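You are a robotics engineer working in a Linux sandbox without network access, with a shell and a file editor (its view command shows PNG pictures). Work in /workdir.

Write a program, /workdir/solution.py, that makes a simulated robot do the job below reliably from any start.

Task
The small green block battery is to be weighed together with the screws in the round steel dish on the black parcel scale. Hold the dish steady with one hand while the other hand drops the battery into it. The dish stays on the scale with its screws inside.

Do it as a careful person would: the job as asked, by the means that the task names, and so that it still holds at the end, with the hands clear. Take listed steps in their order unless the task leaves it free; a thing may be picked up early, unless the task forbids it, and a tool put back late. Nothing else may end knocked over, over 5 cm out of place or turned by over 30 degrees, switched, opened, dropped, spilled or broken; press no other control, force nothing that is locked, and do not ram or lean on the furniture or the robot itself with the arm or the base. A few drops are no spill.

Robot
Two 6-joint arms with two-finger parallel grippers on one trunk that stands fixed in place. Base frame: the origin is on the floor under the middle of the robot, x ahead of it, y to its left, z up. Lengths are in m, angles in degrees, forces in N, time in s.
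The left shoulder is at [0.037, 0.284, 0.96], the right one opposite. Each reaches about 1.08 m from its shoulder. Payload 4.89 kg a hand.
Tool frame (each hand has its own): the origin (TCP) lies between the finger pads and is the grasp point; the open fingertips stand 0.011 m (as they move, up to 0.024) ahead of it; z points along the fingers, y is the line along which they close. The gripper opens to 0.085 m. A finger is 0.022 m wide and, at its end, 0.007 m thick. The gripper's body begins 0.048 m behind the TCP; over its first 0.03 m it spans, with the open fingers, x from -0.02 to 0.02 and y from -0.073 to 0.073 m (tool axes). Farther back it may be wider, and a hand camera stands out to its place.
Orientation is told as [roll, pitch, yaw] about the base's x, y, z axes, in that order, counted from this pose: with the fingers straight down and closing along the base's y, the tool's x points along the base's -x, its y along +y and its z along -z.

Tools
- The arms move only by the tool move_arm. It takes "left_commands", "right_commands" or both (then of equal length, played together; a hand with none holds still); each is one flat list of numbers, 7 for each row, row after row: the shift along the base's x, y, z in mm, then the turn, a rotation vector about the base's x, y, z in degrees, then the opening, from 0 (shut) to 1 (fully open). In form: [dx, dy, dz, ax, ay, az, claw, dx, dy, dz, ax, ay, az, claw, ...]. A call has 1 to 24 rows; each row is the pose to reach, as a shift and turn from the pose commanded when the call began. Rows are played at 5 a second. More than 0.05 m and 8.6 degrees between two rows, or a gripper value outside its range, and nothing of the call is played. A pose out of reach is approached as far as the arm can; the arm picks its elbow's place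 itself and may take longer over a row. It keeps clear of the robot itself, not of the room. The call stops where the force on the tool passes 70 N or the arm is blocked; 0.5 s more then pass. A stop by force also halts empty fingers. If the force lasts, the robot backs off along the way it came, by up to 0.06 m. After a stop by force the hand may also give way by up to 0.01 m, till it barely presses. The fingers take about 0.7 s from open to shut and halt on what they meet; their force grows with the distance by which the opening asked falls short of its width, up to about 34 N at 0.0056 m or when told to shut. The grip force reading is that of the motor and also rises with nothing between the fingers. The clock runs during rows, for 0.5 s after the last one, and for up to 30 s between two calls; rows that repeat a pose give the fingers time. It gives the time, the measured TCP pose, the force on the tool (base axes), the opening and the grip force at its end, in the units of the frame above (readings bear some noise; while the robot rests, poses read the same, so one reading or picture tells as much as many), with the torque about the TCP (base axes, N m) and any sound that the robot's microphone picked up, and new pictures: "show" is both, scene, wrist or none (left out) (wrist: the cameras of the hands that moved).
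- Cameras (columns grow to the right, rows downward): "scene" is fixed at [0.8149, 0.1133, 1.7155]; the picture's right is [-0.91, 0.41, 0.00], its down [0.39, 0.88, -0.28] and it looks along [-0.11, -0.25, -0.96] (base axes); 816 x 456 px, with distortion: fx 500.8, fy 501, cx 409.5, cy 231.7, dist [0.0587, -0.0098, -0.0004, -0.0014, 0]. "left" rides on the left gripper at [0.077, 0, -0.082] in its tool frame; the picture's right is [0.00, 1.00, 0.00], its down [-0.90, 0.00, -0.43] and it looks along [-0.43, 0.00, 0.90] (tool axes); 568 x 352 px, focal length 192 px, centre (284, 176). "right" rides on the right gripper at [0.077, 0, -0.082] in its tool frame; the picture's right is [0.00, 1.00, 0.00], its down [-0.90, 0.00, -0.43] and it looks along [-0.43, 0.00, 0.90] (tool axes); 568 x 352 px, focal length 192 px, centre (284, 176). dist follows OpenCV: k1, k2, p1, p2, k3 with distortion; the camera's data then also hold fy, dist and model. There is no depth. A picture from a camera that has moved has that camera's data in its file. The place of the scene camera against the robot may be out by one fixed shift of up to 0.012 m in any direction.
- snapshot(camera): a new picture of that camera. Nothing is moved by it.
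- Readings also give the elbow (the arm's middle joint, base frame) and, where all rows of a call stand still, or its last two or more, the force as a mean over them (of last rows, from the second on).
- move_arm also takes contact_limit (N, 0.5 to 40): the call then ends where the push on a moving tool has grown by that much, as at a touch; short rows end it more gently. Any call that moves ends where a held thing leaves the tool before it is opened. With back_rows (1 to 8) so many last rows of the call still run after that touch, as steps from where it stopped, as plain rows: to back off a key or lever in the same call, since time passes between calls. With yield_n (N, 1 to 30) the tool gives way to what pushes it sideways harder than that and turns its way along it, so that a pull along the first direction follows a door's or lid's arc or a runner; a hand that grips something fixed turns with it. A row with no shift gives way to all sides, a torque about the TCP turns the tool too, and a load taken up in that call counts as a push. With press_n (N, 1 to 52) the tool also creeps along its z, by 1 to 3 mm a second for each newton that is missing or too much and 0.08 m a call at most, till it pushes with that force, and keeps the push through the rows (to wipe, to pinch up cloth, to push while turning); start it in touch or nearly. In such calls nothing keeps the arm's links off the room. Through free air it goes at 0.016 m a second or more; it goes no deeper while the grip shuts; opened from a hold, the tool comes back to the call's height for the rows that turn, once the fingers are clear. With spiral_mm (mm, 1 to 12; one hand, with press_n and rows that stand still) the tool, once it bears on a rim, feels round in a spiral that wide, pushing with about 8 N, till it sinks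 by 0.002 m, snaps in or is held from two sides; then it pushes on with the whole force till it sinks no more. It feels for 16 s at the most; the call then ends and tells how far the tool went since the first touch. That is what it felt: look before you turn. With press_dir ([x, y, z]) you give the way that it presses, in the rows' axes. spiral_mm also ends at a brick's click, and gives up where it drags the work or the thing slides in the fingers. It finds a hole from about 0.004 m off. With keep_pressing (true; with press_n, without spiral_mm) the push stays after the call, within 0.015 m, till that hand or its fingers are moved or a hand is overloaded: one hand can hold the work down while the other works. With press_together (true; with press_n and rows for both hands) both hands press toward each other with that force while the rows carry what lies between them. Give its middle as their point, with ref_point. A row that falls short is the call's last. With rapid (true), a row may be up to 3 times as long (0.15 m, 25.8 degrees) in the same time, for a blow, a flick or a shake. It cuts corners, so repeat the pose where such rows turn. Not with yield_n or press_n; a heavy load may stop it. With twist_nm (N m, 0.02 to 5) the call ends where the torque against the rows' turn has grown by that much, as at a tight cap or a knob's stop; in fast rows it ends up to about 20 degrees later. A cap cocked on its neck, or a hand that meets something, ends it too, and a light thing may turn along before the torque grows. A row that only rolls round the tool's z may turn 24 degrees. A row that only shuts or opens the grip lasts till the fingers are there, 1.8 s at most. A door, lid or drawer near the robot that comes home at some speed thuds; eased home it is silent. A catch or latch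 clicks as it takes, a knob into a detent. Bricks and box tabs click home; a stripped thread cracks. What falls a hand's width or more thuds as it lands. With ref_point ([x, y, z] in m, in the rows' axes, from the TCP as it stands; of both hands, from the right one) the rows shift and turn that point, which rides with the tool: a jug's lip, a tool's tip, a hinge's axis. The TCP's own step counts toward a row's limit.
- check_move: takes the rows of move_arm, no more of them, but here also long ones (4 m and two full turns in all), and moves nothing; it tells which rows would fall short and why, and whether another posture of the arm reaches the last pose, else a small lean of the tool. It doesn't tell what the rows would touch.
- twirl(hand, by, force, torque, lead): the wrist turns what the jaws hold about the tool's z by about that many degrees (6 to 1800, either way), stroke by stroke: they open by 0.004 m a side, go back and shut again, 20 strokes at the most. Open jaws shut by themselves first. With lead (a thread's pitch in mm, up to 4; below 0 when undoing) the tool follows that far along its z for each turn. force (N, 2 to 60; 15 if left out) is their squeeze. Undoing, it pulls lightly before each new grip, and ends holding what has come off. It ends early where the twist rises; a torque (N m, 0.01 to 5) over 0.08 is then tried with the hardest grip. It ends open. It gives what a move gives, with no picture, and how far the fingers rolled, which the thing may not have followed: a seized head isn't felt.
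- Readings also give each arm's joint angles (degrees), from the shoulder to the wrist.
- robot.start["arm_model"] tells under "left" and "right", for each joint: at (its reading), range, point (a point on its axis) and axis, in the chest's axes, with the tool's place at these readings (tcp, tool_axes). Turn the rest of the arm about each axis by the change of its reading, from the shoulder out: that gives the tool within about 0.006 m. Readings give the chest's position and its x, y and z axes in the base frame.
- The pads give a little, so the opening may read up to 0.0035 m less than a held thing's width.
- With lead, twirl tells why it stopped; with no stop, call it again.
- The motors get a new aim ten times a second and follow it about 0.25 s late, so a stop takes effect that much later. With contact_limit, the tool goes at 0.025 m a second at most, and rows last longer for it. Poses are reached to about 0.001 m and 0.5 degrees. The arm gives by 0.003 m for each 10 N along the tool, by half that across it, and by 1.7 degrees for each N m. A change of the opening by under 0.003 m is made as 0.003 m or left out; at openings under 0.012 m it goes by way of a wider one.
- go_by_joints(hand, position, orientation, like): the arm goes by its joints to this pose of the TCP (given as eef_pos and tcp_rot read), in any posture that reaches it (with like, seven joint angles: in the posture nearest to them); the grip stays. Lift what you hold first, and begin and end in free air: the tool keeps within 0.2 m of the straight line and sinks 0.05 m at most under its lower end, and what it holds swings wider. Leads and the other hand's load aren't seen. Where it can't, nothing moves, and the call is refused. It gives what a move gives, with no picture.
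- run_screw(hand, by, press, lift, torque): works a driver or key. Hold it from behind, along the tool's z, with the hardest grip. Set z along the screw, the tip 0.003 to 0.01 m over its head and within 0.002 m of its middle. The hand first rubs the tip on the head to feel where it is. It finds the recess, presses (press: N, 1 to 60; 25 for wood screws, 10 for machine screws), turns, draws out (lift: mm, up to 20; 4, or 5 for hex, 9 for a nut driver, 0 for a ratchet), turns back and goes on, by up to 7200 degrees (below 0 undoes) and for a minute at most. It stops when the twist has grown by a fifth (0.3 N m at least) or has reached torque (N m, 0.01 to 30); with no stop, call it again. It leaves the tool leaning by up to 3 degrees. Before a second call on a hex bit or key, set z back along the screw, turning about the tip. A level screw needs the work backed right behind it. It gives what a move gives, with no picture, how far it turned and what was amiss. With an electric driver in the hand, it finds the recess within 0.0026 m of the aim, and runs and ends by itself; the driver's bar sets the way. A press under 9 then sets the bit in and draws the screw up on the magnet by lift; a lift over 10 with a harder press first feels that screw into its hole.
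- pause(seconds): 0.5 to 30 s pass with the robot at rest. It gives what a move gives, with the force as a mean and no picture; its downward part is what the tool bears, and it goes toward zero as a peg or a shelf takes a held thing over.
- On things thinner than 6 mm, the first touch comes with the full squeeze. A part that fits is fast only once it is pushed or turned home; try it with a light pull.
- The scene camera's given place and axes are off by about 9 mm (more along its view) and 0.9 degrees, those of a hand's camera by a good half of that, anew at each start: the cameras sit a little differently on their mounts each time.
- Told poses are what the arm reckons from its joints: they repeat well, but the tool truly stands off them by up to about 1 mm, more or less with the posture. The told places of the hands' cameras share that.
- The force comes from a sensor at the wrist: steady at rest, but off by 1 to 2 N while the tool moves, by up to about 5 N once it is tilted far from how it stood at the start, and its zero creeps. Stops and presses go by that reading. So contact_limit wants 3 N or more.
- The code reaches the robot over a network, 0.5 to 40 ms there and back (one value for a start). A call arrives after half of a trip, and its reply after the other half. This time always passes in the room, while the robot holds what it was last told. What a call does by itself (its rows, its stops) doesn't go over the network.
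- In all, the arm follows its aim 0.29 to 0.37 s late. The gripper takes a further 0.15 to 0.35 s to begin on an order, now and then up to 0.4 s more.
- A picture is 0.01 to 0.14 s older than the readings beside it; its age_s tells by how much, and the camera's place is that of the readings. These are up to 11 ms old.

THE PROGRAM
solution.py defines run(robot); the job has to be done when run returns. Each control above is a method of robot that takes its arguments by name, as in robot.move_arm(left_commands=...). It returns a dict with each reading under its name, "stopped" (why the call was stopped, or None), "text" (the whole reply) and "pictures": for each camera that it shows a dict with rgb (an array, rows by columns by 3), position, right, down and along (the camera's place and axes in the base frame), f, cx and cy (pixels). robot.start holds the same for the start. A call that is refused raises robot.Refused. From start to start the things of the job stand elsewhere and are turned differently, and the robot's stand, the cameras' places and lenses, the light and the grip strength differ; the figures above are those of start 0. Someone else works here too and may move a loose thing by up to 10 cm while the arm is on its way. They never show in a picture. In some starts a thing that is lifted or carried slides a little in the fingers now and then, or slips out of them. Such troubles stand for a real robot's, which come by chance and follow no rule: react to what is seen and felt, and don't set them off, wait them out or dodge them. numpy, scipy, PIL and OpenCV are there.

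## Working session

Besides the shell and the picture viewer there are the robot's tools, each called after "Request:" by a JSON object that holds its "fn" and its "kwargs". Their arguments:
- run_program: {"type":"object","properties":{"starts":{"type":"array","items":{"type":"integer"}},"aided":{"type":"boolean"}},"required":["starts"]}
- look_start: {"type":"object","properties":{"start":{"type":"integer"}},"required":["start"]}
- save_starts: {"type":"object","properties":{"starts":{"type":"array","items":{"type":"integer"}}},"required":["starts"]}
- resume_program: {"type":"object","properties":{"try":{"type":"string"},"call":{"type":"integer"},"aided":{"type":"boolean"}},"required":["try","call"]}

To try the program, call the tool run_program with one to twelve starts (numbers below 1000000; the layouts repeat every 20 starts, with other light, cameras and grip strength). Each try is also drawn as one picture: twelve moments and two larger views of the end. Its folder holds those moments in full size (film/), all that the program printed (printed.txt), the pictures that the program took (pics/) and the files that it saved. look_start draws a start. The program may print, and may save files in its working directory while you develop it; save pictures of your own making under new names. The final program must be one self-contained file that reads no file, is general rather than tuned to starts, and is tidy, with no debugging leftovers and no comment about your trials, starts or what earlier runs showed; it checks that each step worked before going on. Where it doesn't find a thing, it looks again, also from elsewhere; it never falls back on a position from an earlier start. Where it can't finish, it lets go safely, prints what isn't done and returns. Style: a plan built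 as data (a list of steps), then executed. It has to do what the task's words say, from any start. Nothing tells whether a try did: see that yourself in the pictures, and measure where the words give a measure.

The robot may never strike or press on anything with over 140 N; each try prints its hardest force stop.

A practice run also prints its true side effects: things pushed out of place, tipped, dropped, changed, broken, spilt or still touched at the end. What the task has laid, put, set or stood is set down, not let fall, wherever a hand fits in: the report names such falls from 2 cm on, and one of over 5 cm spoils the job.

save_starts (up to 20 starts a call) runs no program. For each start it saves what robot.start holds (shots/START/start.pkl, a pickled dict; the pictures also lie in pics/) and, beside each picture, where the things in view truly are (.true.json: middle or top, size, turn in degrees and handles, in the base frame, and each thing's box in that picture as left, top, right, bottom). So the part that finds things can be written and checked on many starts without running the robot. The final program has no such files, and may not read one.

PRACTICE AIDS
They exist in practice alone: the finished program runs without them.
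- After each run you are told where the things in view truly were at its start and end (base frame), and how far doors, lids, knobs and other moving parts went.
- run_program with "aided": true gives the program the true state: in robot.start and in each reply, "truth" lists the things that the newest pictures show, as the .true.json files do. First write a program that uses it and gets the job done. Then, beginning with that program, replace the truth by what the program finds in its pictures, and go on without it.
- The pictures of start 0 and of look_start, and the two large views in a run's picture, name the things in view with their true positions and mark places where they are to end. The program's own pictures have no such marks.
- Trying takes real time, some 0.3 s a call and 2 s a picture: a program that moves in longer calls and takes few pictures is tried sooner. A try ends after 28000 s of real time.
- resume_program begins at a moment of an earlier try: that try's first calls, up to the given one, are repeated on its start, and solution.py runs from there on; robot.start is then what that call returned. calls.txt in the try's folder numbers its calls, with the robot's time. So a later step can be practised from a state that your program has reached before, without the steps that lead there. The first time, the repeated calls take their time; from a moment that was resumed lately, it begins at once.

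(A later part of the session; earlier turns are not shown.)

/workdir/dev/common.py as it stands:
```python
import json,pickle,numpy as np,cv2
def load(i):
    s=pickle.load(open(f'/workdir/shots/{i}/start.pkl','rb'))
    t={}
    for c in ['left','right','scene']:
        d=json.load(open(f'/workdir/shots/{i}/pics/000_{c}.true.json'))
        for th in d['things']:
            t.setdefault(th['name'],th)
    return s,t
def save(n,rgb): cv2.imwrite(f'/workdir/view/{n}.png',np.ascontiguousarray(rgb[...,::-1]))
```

View /workdir/runs/002_start0/film.png

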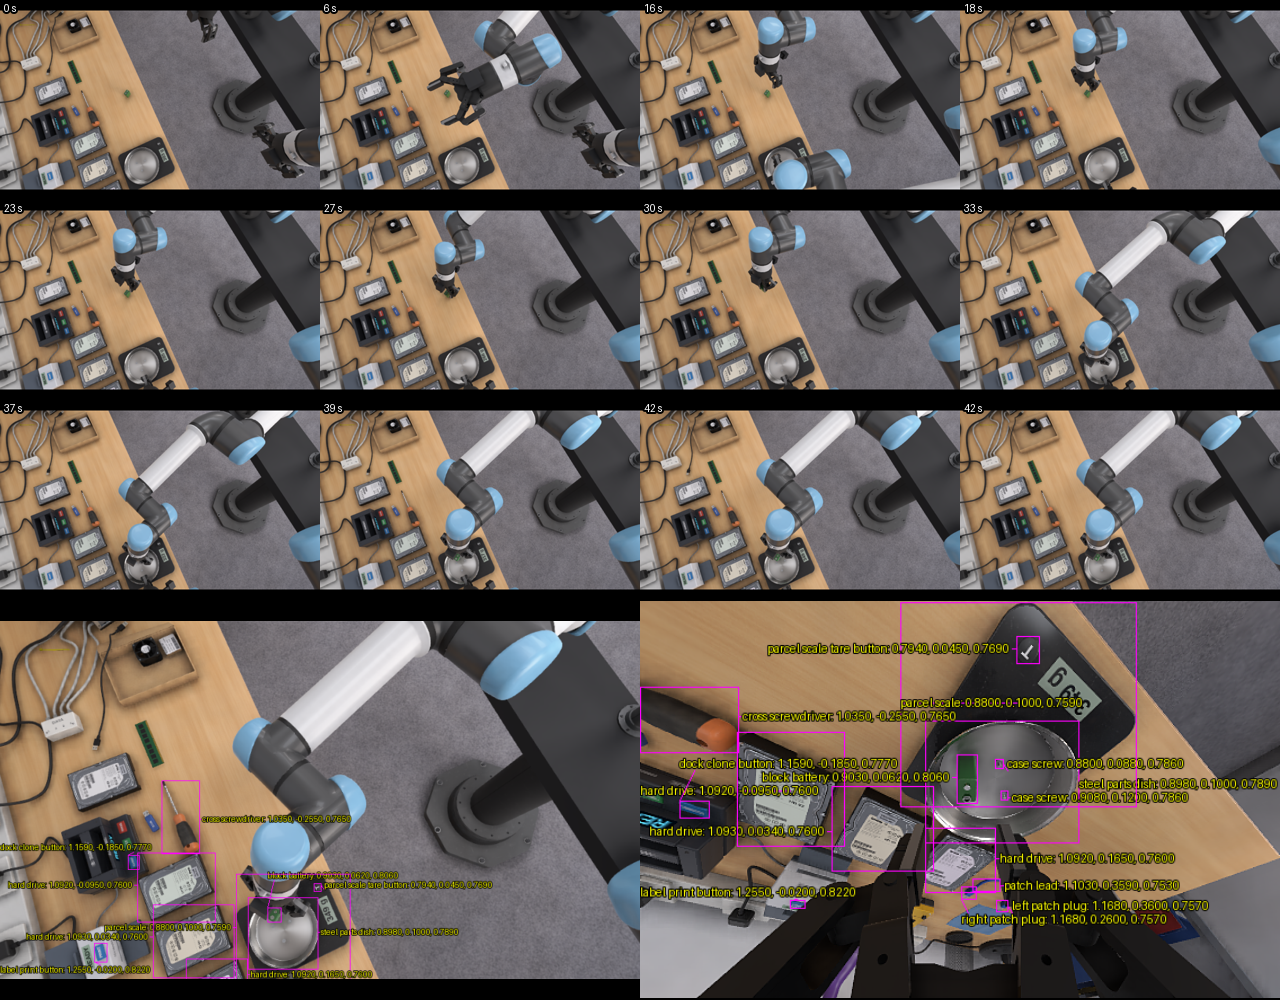

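```bash
cd /workdir/runs/002_start0; ls . pics film; cat calls.txt | cut -c1-200; grep -v -e chest -e elbow -e 'joint' printed.txt | cut -c1-300 | sed -n 1,260p
```

```text
.:
calls.txt
film
film.png
log.pkl
pics
printed.txt
solution.py

film:
00_0s.png
01_6s.png
02_16s.png
03_18s.png
04_23s.png
05_27s.png
06_30s.png
07_33s.png
08_37s.png
09_39s.png
10_42s.png
11_42s.png

pics:
000_left.json
000_left.png
000_right.json
000_right.png
000_scene.json
000_scene.png
002_right.json
002_right.png
002_scene.json
002_scene.png
003_right.json
003_right.png
003_scene.json
003_scene.png
005_left.json
005_left.png
005_right.json
005_right.png
005_scene.json
005_scene.png
006_left.json
006_left.png
006_right.json
006_right.png
006_scene.json
006_scene.png
007_left.json
007_left.png
007_scene.json
007_scene.png
008_left.json
008_left.png
008_scene.json
008_scene.png
010_right.json
010_right.png
010_scene.json
010_scene.png
011_right.json
011_right.png
011_scene.json
011_scene.png
012_right.json
012_right.png
012_scene.json
012_scene.png
013_right.json
013_right.png
013_scene.json
013_scene.png
014_right.json
014_right.png
014_scene.json
014_scene.png
015_right.json
015_right.png
015_scene.json
015_scene.png
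016_right.json
016_right.png
016_scene.json
016_scene.png
017_left.json
017_left.png
017_scene.json
017_scene.png
018_left.json
018_left.png
018_scene.json
018_scene.png
1 2.5 s move_arm
2 5.7 s move_arm
3 9.0 s move_arm
4 12.9 s move_arm
5 16.1 s move_arm
6 18.3 s move_arm
7 21.2 s move_arm
8 22.7 s move_arm
9 24.2 s pause
10 27.4 s move_arm
11 28.9 s move_arm
12 30.4 s move_arm
13 33.0 s move_arm
14 36.1 s move_arm
15 37.5 s move_arm
16 38.8 s move_arm
17 40.4 s move_arm
18 41.7 s move_arm
[{'name': 'steel parts dish', 'centre': [0.898, 0.1, 0.789], 'size': [0.15, 0.146, 0.042], 'yaw': -90.0, 'tilt': 0, 'foot_top_z': [0.768, 0.81]}, {'name': 'block battery', 'centre': [0.837, -0.24, 0.774], 'size': [0.026, 0.018, 0.048], 'yaw': 35.0, 'tilt': 0, 'foot_top_z': [0.75, 0.798]}]
-- {'right': [0.75, -0.15, 1.2]}
clock: 2.5
left_eef_pos: [0.5203, 0.2079, 1.1012]
left_tcp_rot: [0.1, 0.1, -0.1]
left_wrist_force: [-0.2, 0.1, -0.3]
left_moment: [-0.02, -0.04, 0.01]
left_opening: 0.0853
left_finger_force: 0.1
right_eef_pos: [0.7497, -0.1496, 1.2001]
right_tcp_rot: [0.0, -0.1, 0.0]
right_wrist_force: [0.1, 0.0, -0.2]
right_moment: [0.01, 0.0, 0.0]
right_opening: 0.0853
right_finger_force: 0.1
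-- {'right': [0.85, -0.05, 1.25]}
clock: 5.7
left_eef_pos: [0.5202, 0.2078, 1.1012]
left_tcp_rot: [0.1, 0.1, -0.1]
left_wrist_force: [-0.2, 0.1, -0.2]
left_moment: [-0.03, -0.04, -0.01]
left_opening: 0.0853
left_finger_force: 0.1
right_eef_pos: [0.8496, -0.0503, 1.2505]
right_tcp_rot: [0.1, -79.8, -0.2]
right_wrist_force: [-1.2, 2.4, 2.3]
right_moment: [-0.03, 0.26, -0.26]
right_opening: 0.0853
right_finger_force: 0.0
-- {'right': None}
clock: 9.0
left_eef_pos: [0.5202, 0.2076, 1.1012]
left_tcp_rot: [0.0, 0.1, -0.1]
left_wrist_force: [0.1, -0.1, -0.3]
left_moment: [0.01, 0.0, 0.0]
left_opening: 0.0853
left_finger_force: 0.0
right_eef_pos: [0.8498, -0.0505, 1.2502]
right_tcp_rot: [80.1, -0.1, -90.1]
right_wrist_force: [-1.1, 2.0, 2.0]
right_moment: [-0.03, 0.24, -0.22]
right_opening: 0.0433
right_finger_force: 0.0
-- {'right': [0.75, -0.2, 1.1]}
clock: 12.9
left_eef_pos: [0.5202, 0.2076, 1.1012]
left_tcp_rot: [0.1, 0.1, -0.1]
left_wrist_force: [0.1, -0.3, -0.2]
left_moment: [0.03, 0.01, -0.01]
left_opening: 0.0853
left_finger_force: 0.1
right_eef_pos: [0.7503, -0.1994, 1.0998]
right_tcp_rot: [0.1, -10.3, -0.2]
right_wrist_force: [-0.1, -0.2, 1.1]
right_moment: [0.06, 0.02, 0.01]
right_opening: 0.0853
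right_finger_force: 0.1
-- {'right': [0.8078, -0.2506, 0.9139], 'left': [0.898, 0.13, 0.94]}
clock: 16.1
left_eef_pos: [0.8971, 0.1301, 0.9403]
left_tcp_rot: [-0.1, -9.7, -0.1]
left_wrist_force: [0.1, -0.7, -0.5]
left_moment: [0.07, 0.0, 0.0]
left_opening: 0.0853
left_finger_force: 0.0
right_eef_pos: [0.8071, -0.2513, 0.9142]
right_tcp_rot: [-0.1, -14.8, 20.0]
right_wrist_force: [-0.5, -0.4, 0.5]
right_moment: [0.06, -0.06, 0.03]
right_opening: 0.0853
right_finger_force: 0.1
-- {'right': [0.8243, -0.2489, 0.856], 'left': [0.898, 0.193, 0.8664]}
clock: 18.3
left_eef_pos: [0.8988, 0.1934, 0.8662]
left_tcp_rot: [-20.0, -0.4, 0.0]
left_wrist_force: [-0.6, -0.1, 0.2]
left_moment: [0.01, -0.12, 0.05]
left_opening: 0.0344
left_finger_force: 0.0
right_eef_pos: [0.8252, -0.2484, 0.8558]
right_tcp_rot: [0.2, -15.0, 35.1]
right_wrist_force: [-0.5, -0.1, 0.4]
right_moment: [0.02, -0.06, 0.0]
right_opening: 0.0512
right_finger_force: 0.0
-- {'left': [0.898, 0.1752, 0.8175]}
clock: 21.2
left_eef_pos: [0.8979, 0.1747, 0.8172]
left_tcp_rot: [-19.7, 0.1, 0.0]
left_wrist_force: [-0.7, 0.3, 0.2]
left_moment: [-0.06, -0.12, 0.04]
left_opening: 0.0344
left_finger_force: 0.0
right_eef_pos: [0.8251, -0.2487, 0.8558]
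right_tcp_rot: [0.2, -15.0, 35.1]
right_wrist_force: [-0.7, -0.1, 0.6]
right_moment: [0.01, -0.08, 0.0]
right_opening: 0.0512
right_finger_force: 0.1
-- {'left': None}
clock: 22.7
left_eef_pos: [0.8978, 0.1747, 0.817]
left_tcp_rot: [-19.7, 0.0, -0.1]
left_wrist_force: [-1.3, 0.1, 0.2]
left_mean force: [-1.06, 0.31, 0.11]
left_moment: [-0.02, -0.13, -0.05]
left_opening: 0.0052
left_finger_force: 32.9
right_eef_pos: [0.8251, -0.2486, 0.8559]
right_tcp_rot: [0.2, -15.0, 35.1]
right_wrist_force: [-0.7, 0.0, 0.5]
right_mean force: [-0.65, -0.13, 0.57]
right_moment: [0.01, -0.09, -0.01]
right_opening: 0.0512
right_finger_force: 0.1
clock: 24.2
left_eef_pos: [0.8978, 0.1747, 0.817]
left_tcp_rot: [-19.7, 0.0, -0.1]
left_wrist_force: [-2.0, 0.1, -0.1]
left_mean force: [-1.6, 0.17, -0.01]
left_moment: [-0.03, -0.21, -0.02]
left_opening: 0.0052
left_finger_force: 32.8
right_eef_pos: [0.8251, -0.2486, 0.8558]
right_tcp_rot: [0.2, -15.0, 35.1]
right_wrist_force: [-0.8, -0.2, 0.4]
right_mean force: [-0.69, -0.15, 0.57]
right_moment: [0.03, -0.1, 0.01]
right_opening: 0.0512
right_finger_force: 0.1
-- {'right': [0.837, -0.24, 0.798]}
clock: 27.4
left_eef_pos: [0.8978, 0.1747, 0.817]
left_tcp_rot: [-19.7, 0.0, -0.1]
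left_wrist_force: [-1.8, 0.4, -0.1]
left_moment: [-0.08, -0.18, -0.03]
left_opening: 0.0052
left_finger_force: 32.9
right_eef_pos: [0.8373, -0.2401, 0.798]
right_tcp_rot: [0.2, -15.0, 35.1]
right_wrist_force: [-0.4, 0.5, 0.9]
right_moment: [-0.08, -0.03, 0.0]
right_opening: 0.0512
right_finger_force: 0.1
-- {'right': None}
clock: 28.9
left_eef_pos: [0.8978, 0.1747, 0.817]
left_tcp_rot: [-19.7, 0.0, -0.1]
left_wrist_force: [-1.6, 0.2, -0.1]
left_mean force: [-1.59, 0.21, -0.03]
left_moment: [-0.02, -0.17, -0.01]
left_opening: 0.0052
left_finger_force: 32.1
right_eef_pos: [0.8373, -0.2403, 0.798]
right_tcp_rot: [0.1, -14.9, 35.1]
right_wrist_force: [-0.2, 0.2, 0.6]
right_mean force: [-0.39, 0.08, 0.64]
right_moment: [-0.04, -0.03, 0.01]
right_opening: 0.0176
right_finger_force: 33.7
-- {'right': [0.837, -0.24, 0.883]}
clock: 30.4
left_eef_pos: [0.8979, 0.1747, 0.817]
left_tcp_rot: [-19.7, 0.0, -0.1]
left_wrist_force: [-1.2, 0.2, -0.1]
left_moment: [-0.08, -0.15, -0.03]
left_opening: 0.0052
left_finger_force: 32.5
right_eef_pos: [0.8369, -0.2403, 0.8828]
right_tcp_rot: [-0.2, -15.1, 35.2]
right_wrist_force: [-0.6, 0.2, -0.7]
right_moment: [0.0, -0.1, -0.01]
right_opening: 0.0176
right_finger_force: 33.6
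-- {'right': [0.903, 0.062, 0.883]}
clock: 33.0
left_eef_pos: [0.8978, 0.1747, 0.817]
left_tcp_rot: [-19.7, 0.0, -0.1]
left_wrist_force: [-0.9, 0.4, -0.2]
left_moment: [-0.07, -0.16, -0.01]
left_opening: 0.0052
left_finger_force: 32.1
right_eef_pos: [0.9029, 0.0623, 0.8838]
right_tcp_rot: [-0.1, -15.1, 34.8]
right_wrist_force: [-0.4, -0.1, -0.4]
right_moment: [0.02, -0.06, 0.02]
right_opening: 0.0176
right_finger_force: 33.3
-- {'right': [0.903, 0.062, 0.825]}
clock: 36.1
left_eef_pos: [0.8979, 0.1747, 0.817]
left_tcp_rot: [-19.7, 0.0, -0.1]
left_wrist_force: [-1.3, 0.3, -0.2]
left_moment: [-0.06, -0.17, 0.0]
left_opening: 0.0052
left_finger_force: 32.3
right_eef_pos: [0.9027, 0.0621, 0.83]
right_tcp_rot: [-0.1, -15.1, 34.8]
right_wrist_force: [-0.4, 0.2, 1.8]
right_moment: [-0.01, -0.11, 0.0]
right_opening: 0.0176
right_finger_force: 34.3
stopped in row 2 (right hand): the force on the tool changed by as much as was asked; the commanded pose now lies on the row's line, as far along as the tool got
-- {'right': None}
clock: 37.5
left_eef_pos: [0.8979, 0.1747, 0.817]
left_tcp_rot: [-19.7, 0.0, -0.1]
left_wrist_force: [-1.5, 0.2, -0.2]
left_mean force: [-1.37, 0.18, -0.07]
left_moment: [-0.04, -0.21, 0.01]
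left_opening: 0.0052
left_finger_force: 32.4
right_eef_pos: [0.9027, 0.0621, 0.83]
right_tcp_rot: [-0.1, -15.1, 34.8]
right_wrist_force: [-0.6, 0.2, 0.5]
right_mean force: [-0.61, 0.15, 0.89]
right_moment: [-0.03, -0.08, 0.0]
right_opening: 0.0384
right_finger_force: 0.0
-- {'right': [0.883, 0.042, 0.92]}
clock: 38.8
left_eef_pos: [0.8979, 0.1747, 0.817]
left_tcp_rot: [-19.7, 0.0, -0.1]
left_wrist_force: [-1.4, 0.5, 0.0]
left_moment: [-0.04, -0.18, 0.01]
left_opening: 0.0052
left_finger_force: 32.1
right_eef_pos: [0.8829, 0.0423, 0.9199]
right_tcp_rot: [0.0, -14.8, 34.7]
right_wrist_force: [-0.7, 0.3, -0.4]
right_moment: [-0.02, -0.11, -0.02]
right_opening: 0.0384
right_finger_force: 0.1
-- {'left': None}
clock: 40.4
left_eef_pos: [0.8979, 0.1747, 0.817]
left_tcp_rot: [-19.7, 0.0, -0.1]
left_wrist_force: [-1.1, 0.3, 0.1]
left_mean force: [-0.95, 0.36, -0.1]
left_moment: [-0.06, -0.16, 0.06]
left_opening: 0.034
left_finger_force: 0.1
right_eef_pos: [0.883, 0.0424, 0.92]
right_tcp_rot: [0.1, -14.7, 34.7]
right_wrist_force: [-0.3, 0.3, -0.4]
right_mean force: [-0.38, 0.31, -0.42]
right_moment: [0.0, -0.07, -0.02]
right_opening: 0.0384
right_finger_force: 0.0
-- {'left': [0.898, 0.2067, 0.904]}
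clock: 41.7
left_eef_pos: [0.898, 0.2064, 0.9042]
left_tcp_rot: [-19.7, -0.1, 0.0]
left_wrist_force: [-0.3, -0.1, -0.2]
left_moment: [-0.03, -0.06, 0.01]
left_opening: 0.034
left_finger_force: 0.0
right_eef_pos: [0.8829, 0.0425, 0.9201]
right_tcp_rot: [0.1, -14.7, 34.7]
right_wrist_force: [-0.4, -0.2, -0.6]
```

```bash
cd /workdir/runs/002_start0/pics; python3 -c "
import cv2,numpy as np
r=lambda n:cv2.imread(n+'.png')
cv2.imwrite('/workdir/view/a.png',np.vstack([cv2.resize(r('002_scene')[:400,200:700],None,fx=2,fy=2),cv2.resize(r('003_scene')[:400,200:700],None,fx=2,fy=2)]))
n=['005_left','006_left','007_left','008_left','005_right','006_right','010_right','011_right','012_right','013_right','014_right','017_left']
cv2.imwrite('/workdir/view/b.png',np.vstack([np.hstack([r(x) for x in n[k:k+3]]) for k in range(0,12,3)]))
"
```

```text
(no output)
```

View /workdir/view/a.png

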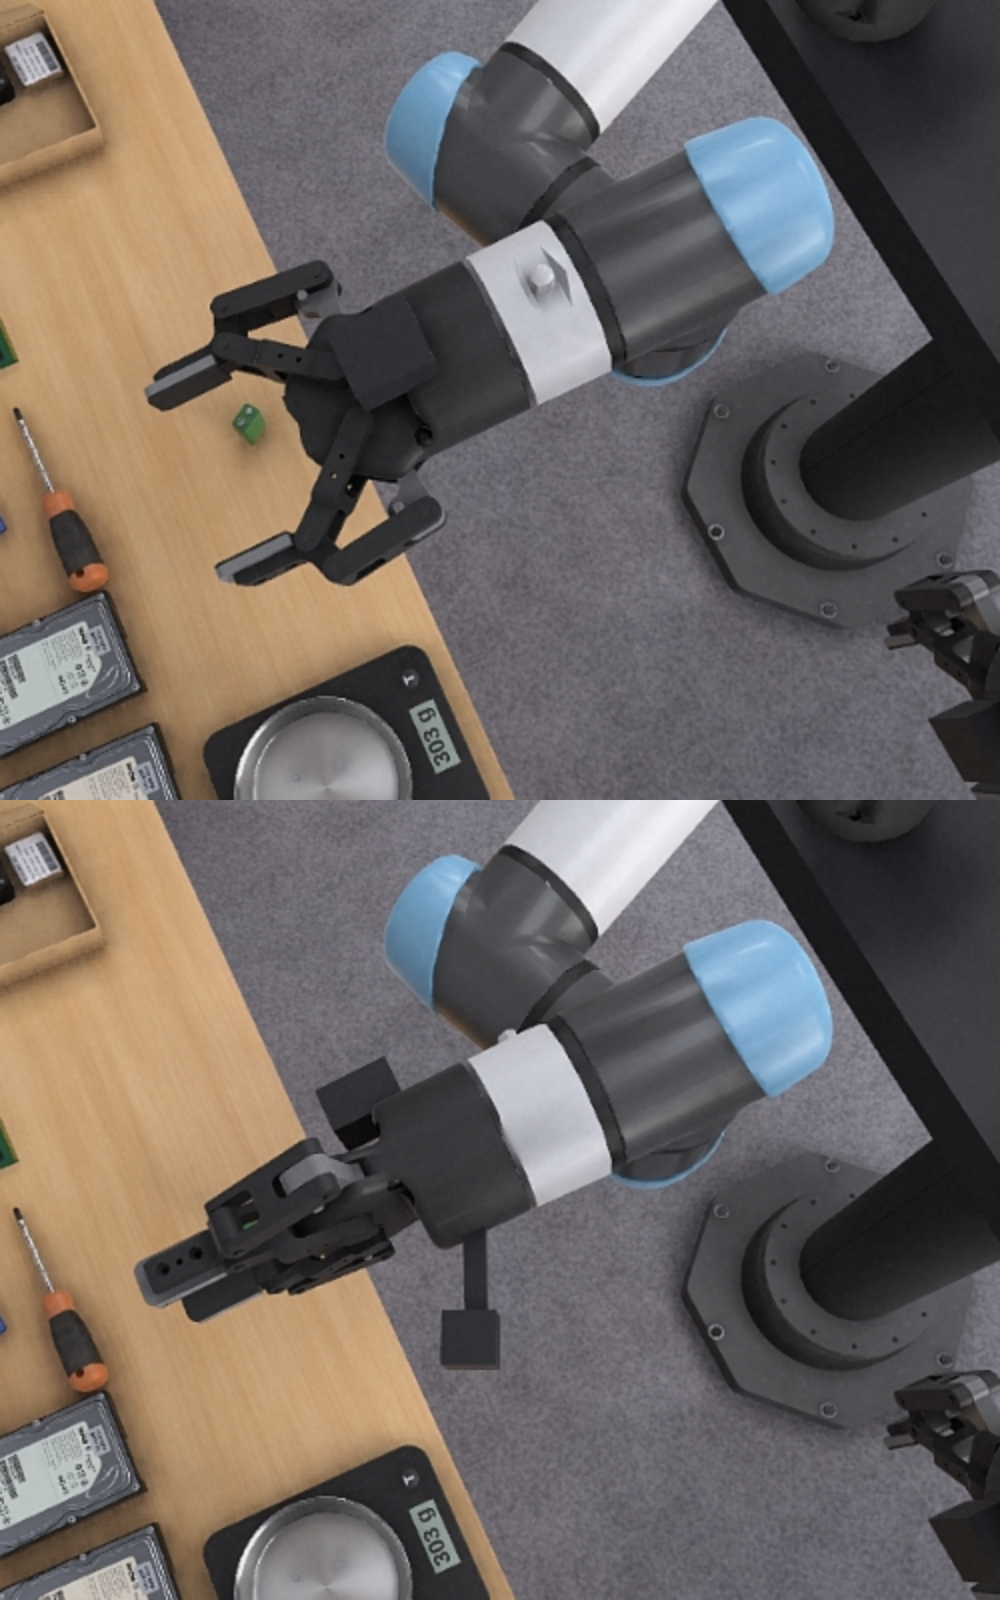

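View /workdir/view/b.png

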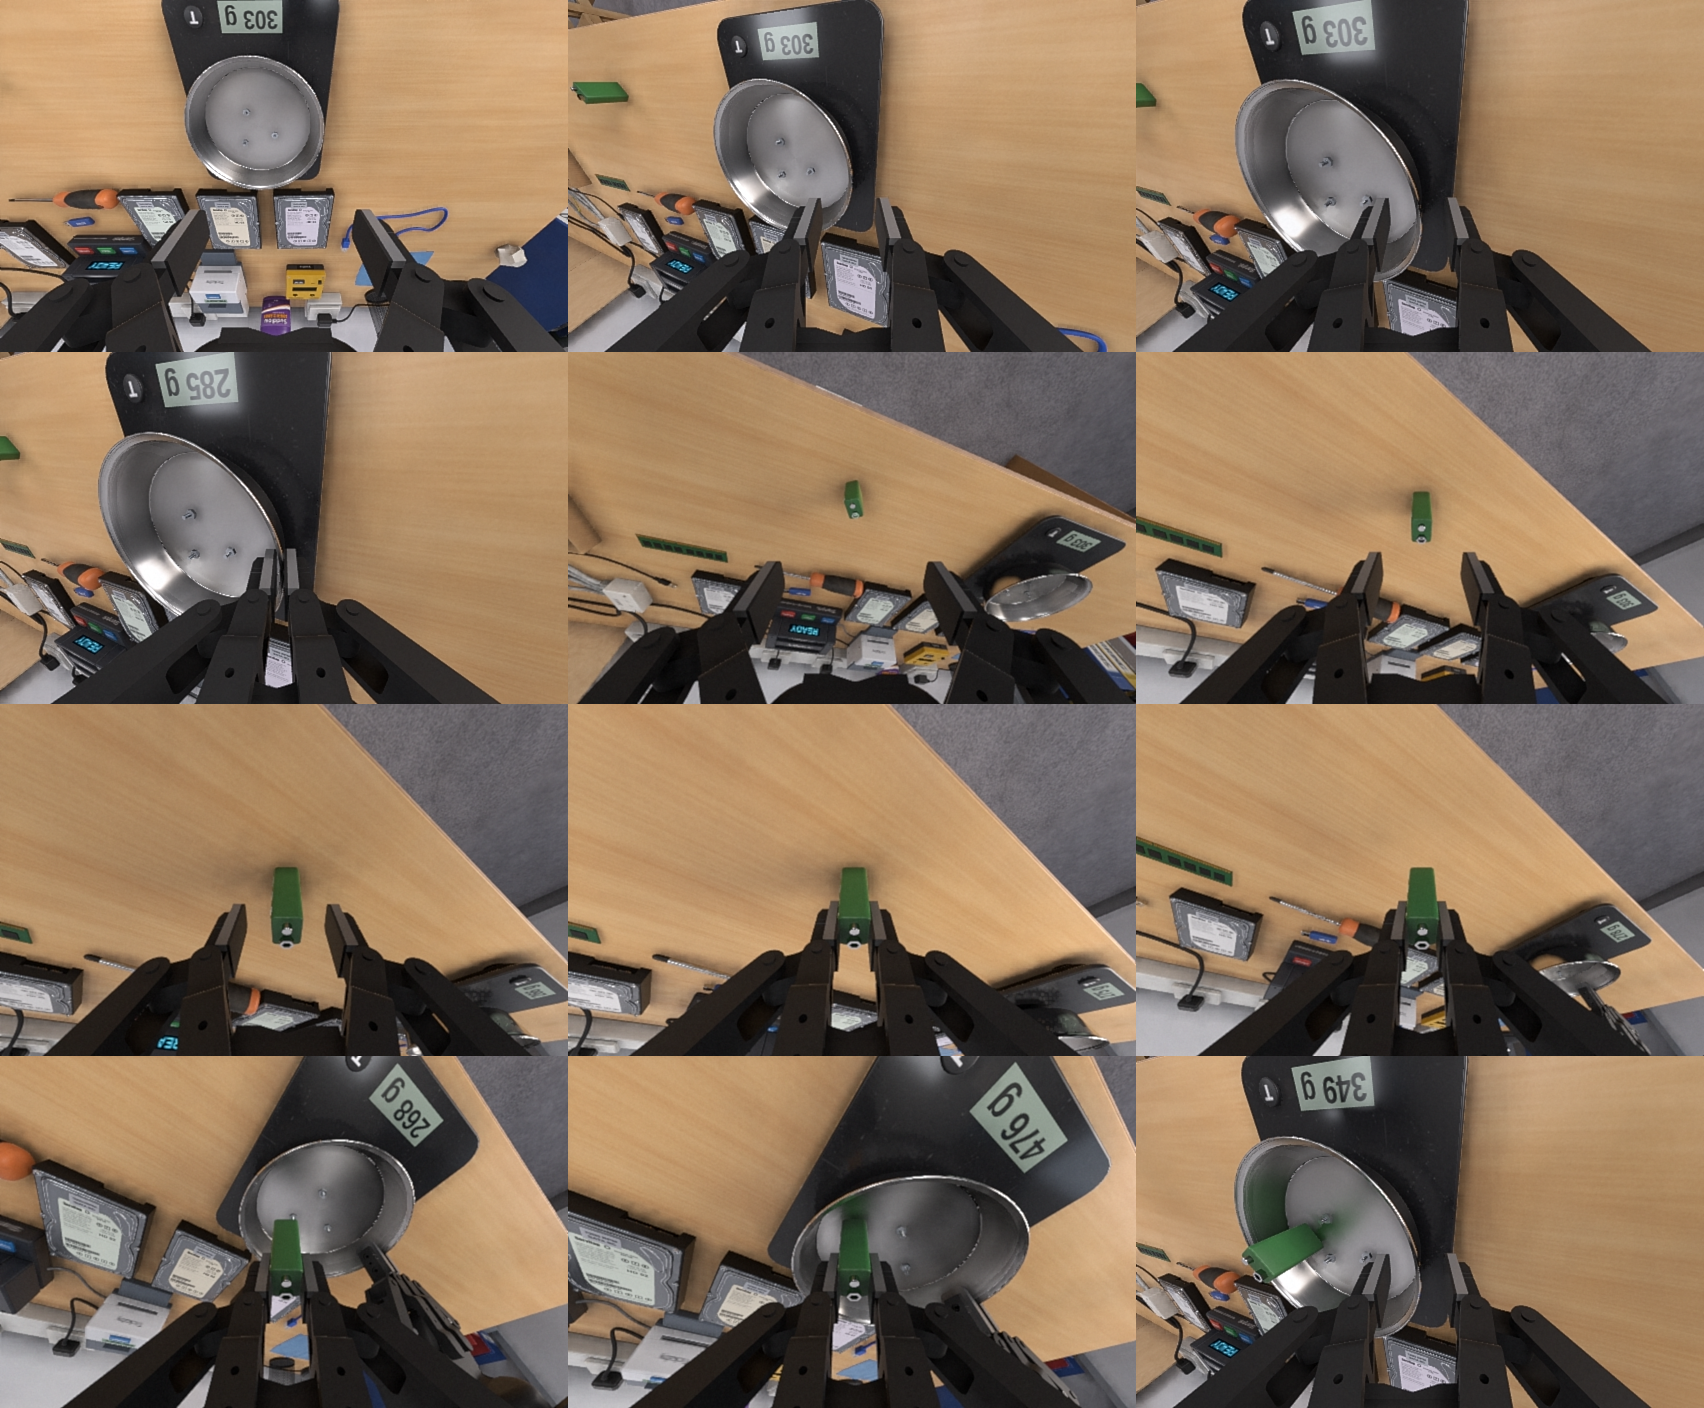

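```bash
cd /workdir/dev; python3 -c "
from common import *
ims=[]
for i in range(8):
    s,t=load(i)
    for c in ['left','right']:
        p=s['pictures'][c]['rgb']
        ims.append(cv2.resize(p[190:300,140:430],None,fx=2.8,fy=2.8,interpolation=cv2.INTER_CUBIC))
save('f',np.vstack([np.hstack(ims[k:k+2]) for k in range(0,10,2)]))
p=cv2.imread('/workdir/runs/002_start0/pics/005_left.png')[...,::-1]
g=((p/255.)**.6*255).astype(np.uint8)
save('g',np.vstack([cv2.resize(g[190:352,90:290],None,fx=5,fy=5,interpolation=cv2.INTER_CUBIC),cv2.resize(g[190:352,280:480],None,fx=5,fy=5,interpolation=cv2.INTER_CUBIC)]))
"
```

```text
(no output)
```

View /workdir/view/f.png

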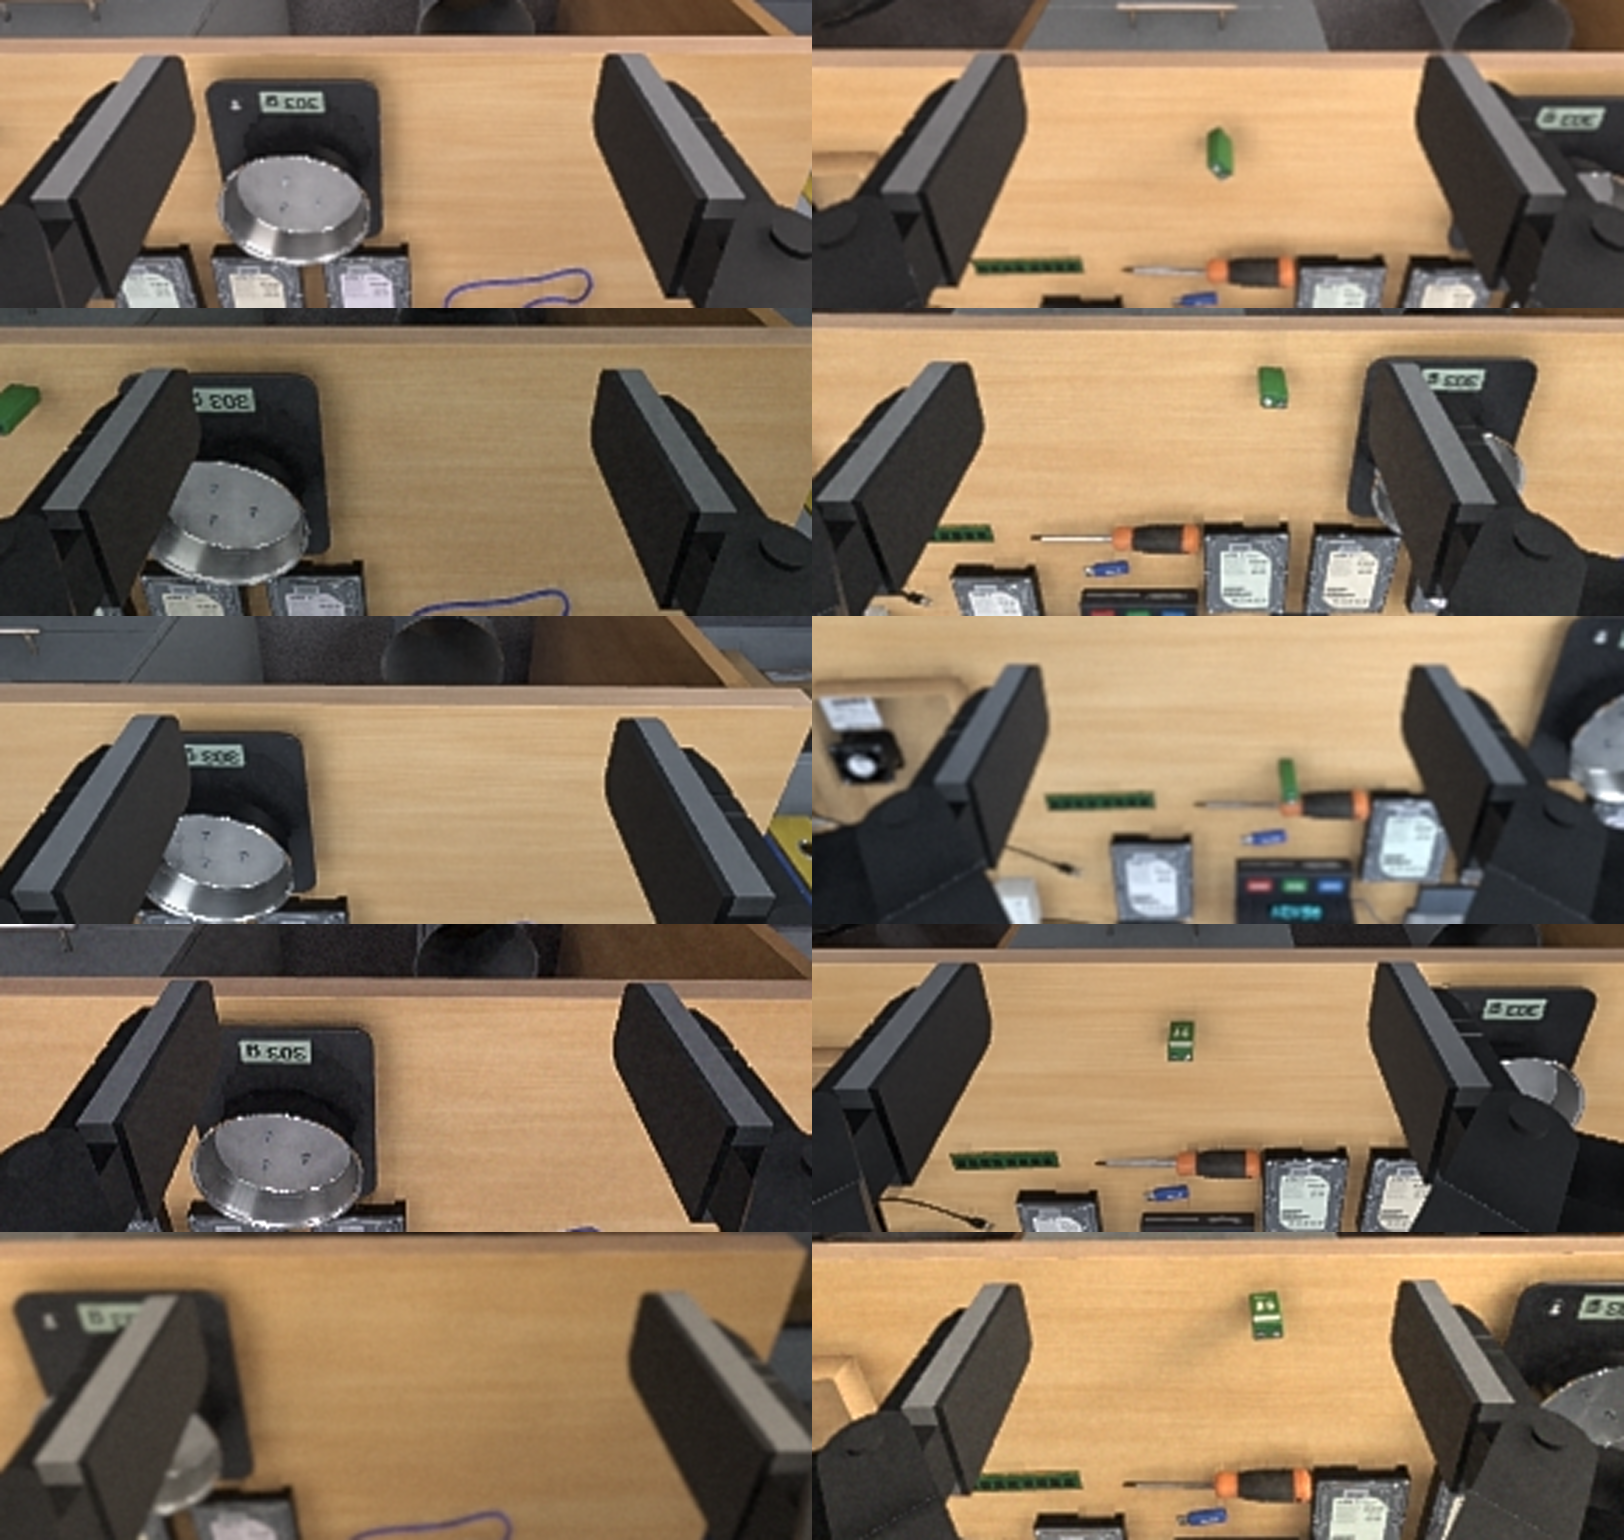

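```bash
cd /workdir/dev; cat >> common.py <<'E'
from scipy.spatial.transform import Rotation as Rot
DOWN=np.diag([-1.,1.,-1.])
def pose(s,h): return np.array(s[h+'_eef_pos']), Rot.from_euler('xyz',s[h+'_tcp_rot'],degrees=True).as_matrix()@DOWN
def proj(p,X):
    d=np.asarray(X)-p['position']; z=d@p['along']
    return np.stack([p['cx']+p['f']*(d@p['right'])/z,p['cy']+p['f']*(d@p['down'])/z],-1)
E
python3 -c "
from common import *
ims=[]
for i in range(20):
    s,t=load(i)
    for c in ['left','right']:
        p=s['pictures'][c]
        x,R=pose(s,c)
        print(i,c,np.round(R.T@(p['position']-x)*1000,1),np.round(R.T@p['along'],3),np.round(R.T@p['right'],3),s[c+'_opening'])
        im=cv2.resize(p['rgb'][190:300,140:430],None,fx=2.8,fy=2.8,interpolation=cv2.INTER_CUBIC)
        for sg in (-1,1):
            P=np.array([[a,sg*b,z] for a in (-.011,.011) for b in (.0427,.0497) for z in (.011,-.0265)])
            for u in proj(p,x+P@R.T): cv2.circle(im,tuple(int(k) for k in (u-[140,190])*2.8),3,(255,0,0),-1)
        ims.append(im)
save('f',np.vstack([np.hstack(ims[k:k+2]) for k in range(0,10,2)]))
"
```

```text
0 left [ 77.1  -0.2 -82.3] [-0.43   0.001  0.903] [-0.001  1.    -0.002] 0.0853
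0 right [ 76.7   0.3 -81.5] [-0.43   0.001  0.903] [ 0.     1.    -0.001] 0.0853
1 left [ 76.2  -0.3 -82.2] [-0.431  0.001  0.902] [ 0.002  1.    -0.   ] 0.0851
1 right [ 76.9   0.6 -81.5] [-0.431  0.001  0.902] [ 0.001  1.    -0.001] 0.0851
2 left [ 77.7   0.2 -82.1] [-0.43   0.001  0.903] [ 0.001  1.    -0.001] 0.0852
2 right [ 76.6  -0.8 -81.6] [-0.429  0.001  0.903] [ 0.001  1.    -0.001] 0.0852
3 left [ 76.6  -0.6 -82.2] [-0.43  -0.001  0.903] [-0.001  1.     0.001] 0.0851
3 right [ 76.9   0.8 -81.5] [-0.431 -0.001  0.902] [0.001 1.    0.001] 0.0851
4 left [ 77.9  -0.1 -81.9] [-0.431 -0.     0.902] [-0.002  1.    -0.   ] 0.0851
4 right [ 76.4  -0.1 -81.6] [-0.431  0.     0.902] [-0.001  1.    -0.001] 0.0851
5 left [ 76.4   0.2 -81.7] [-0.43  -0.     0.903] [-0.  1.  0.] 0.0853
5 right [ 77.2   0.2 -81.6] [-0.43   0.001  0.903] [ 0.     1.    -0.001] 0.0853
6 left [ 76.7  -0.4 -82.1] [-0.43  -0.     0.903] [-0.  1.  0.] 0.0853
6 right [ 76.6   0.5 -81.6] [-0.431  0.     0.903] [ 0.001  1.    -0.   ] 0.0853
7 left [ 76.6   0.7 -82.2] [-0.43   0.     0.903] [-0.001  1.    -0.   ] 0.0851
7 right [ 77.5  -0.4 -81.6] [-0.431 -0.     0.902] [-0.001  1.     0.   ] 0.0851
8 left [ 76.6   0.8 -82.3] [-0.432 -0.001  0.902] [-0.     1.     0.001] 0.0852
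8 right [ 77.5  -0.3 -81.7] [-0.432 -0.001  0.902] [-0.001  1.     0.001] 0.0852
9 left [ 76.1   0.3 -82.1] [-0.431 -0.001  0.902] [-0.003  1.    -0.001] 0.0851
9 right [ 77.8   0.4 -81.5] [-0.431 -0.     0.902] [-0.002  1.    -0.001] 0.0851
10 left [ 77.2   0.3 -81.9] [-0.43   0.     0.903] [0.001 1.    0.   ] 0.0851
10 right [ 76.9  -0.4 -81.7] [-0.431 -0.     0.902] [-0.  1.  0.] 0.0851
11 left [ 77.   -0.4 -82.1] [-0.43  -0.001  0.903] [-0.     1.     0.001] 0.0851
11 right [ 76.1   0.5 -81.7] [-0.429  0.     0.903] [0.001 1.    0.   ] 0.0851
12 left [ 77.   -0.7 -82.3] [-0.43   0.001  0.903] [ 0.001  1.    -0.   ] 0.085
12 right [ 76.5   0.6 -81.3] [-0.43   0.     0.903] [0.002 1.    0.   ] 0.085
13 left [ 76.6  -0.2 -82.3] [-0.431  0.     0.902] [-0.001  1.    -0.   ] 0.0853
13 right [ 77.1   0.7 -81.6] [-0.43   0.     0.903] [-0.  1. -0.] 0.0853
14 left [ 77.8   0.2 -82.1] [-0.431 -0.001  0.902] [-0.002  1.     0.   ] 0.0852
14 right [ 76.3   0.1 -81.2] [-0.431 -0.002  0.902] [-0.002  1.     0.001] 0.0852
15 left [ 77.    0.4 -82.3] [-0.43   0.001  0.903] [-0.     1.    -0.001] 0.0852
15 right [ 77.1  -0.7 -81.9] [-0.429 -0.     0.903] [-0.  1.  0.] 0.0852
16 left [ 77.4  -0.4 -82.3] [-0.432 -0.     0.902] [-0.001  1.    -0.   ] 0.0853
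16 right [ 76.5   0.  -81.6] [-0.431  0.     0.902] [-0.  1. -0.] 0.0853
17 left [ 76.5  -0.7 -81.9] [-0.429  0.     0.903] [0.002 1.    0.   ] 0.0852
17 right [ 77.2   0.8 -81.2] [-0.429  0.     0.904] [0.001 1.    0.   ] 0.0852
18 left [ 77.2   0.9 -82.3] [-0.429 -0.001  0.903] [-0.     1.     0.001] 0.085
18 right [ 76.9  -0.8 -81.8] [-0.428 -0.001  0.904] [-0.002  1.     0.001] 0.085
19 left [ 77.2  -0.4 -82.3] [-0.431 -0.001  0.902] [-0.     1.     0.001] 0.0852
19 right [ 76.3   0.3 -81.6] [-0.43  -0.001  0.903] [-0.     1.     0.001] 0.0852
```

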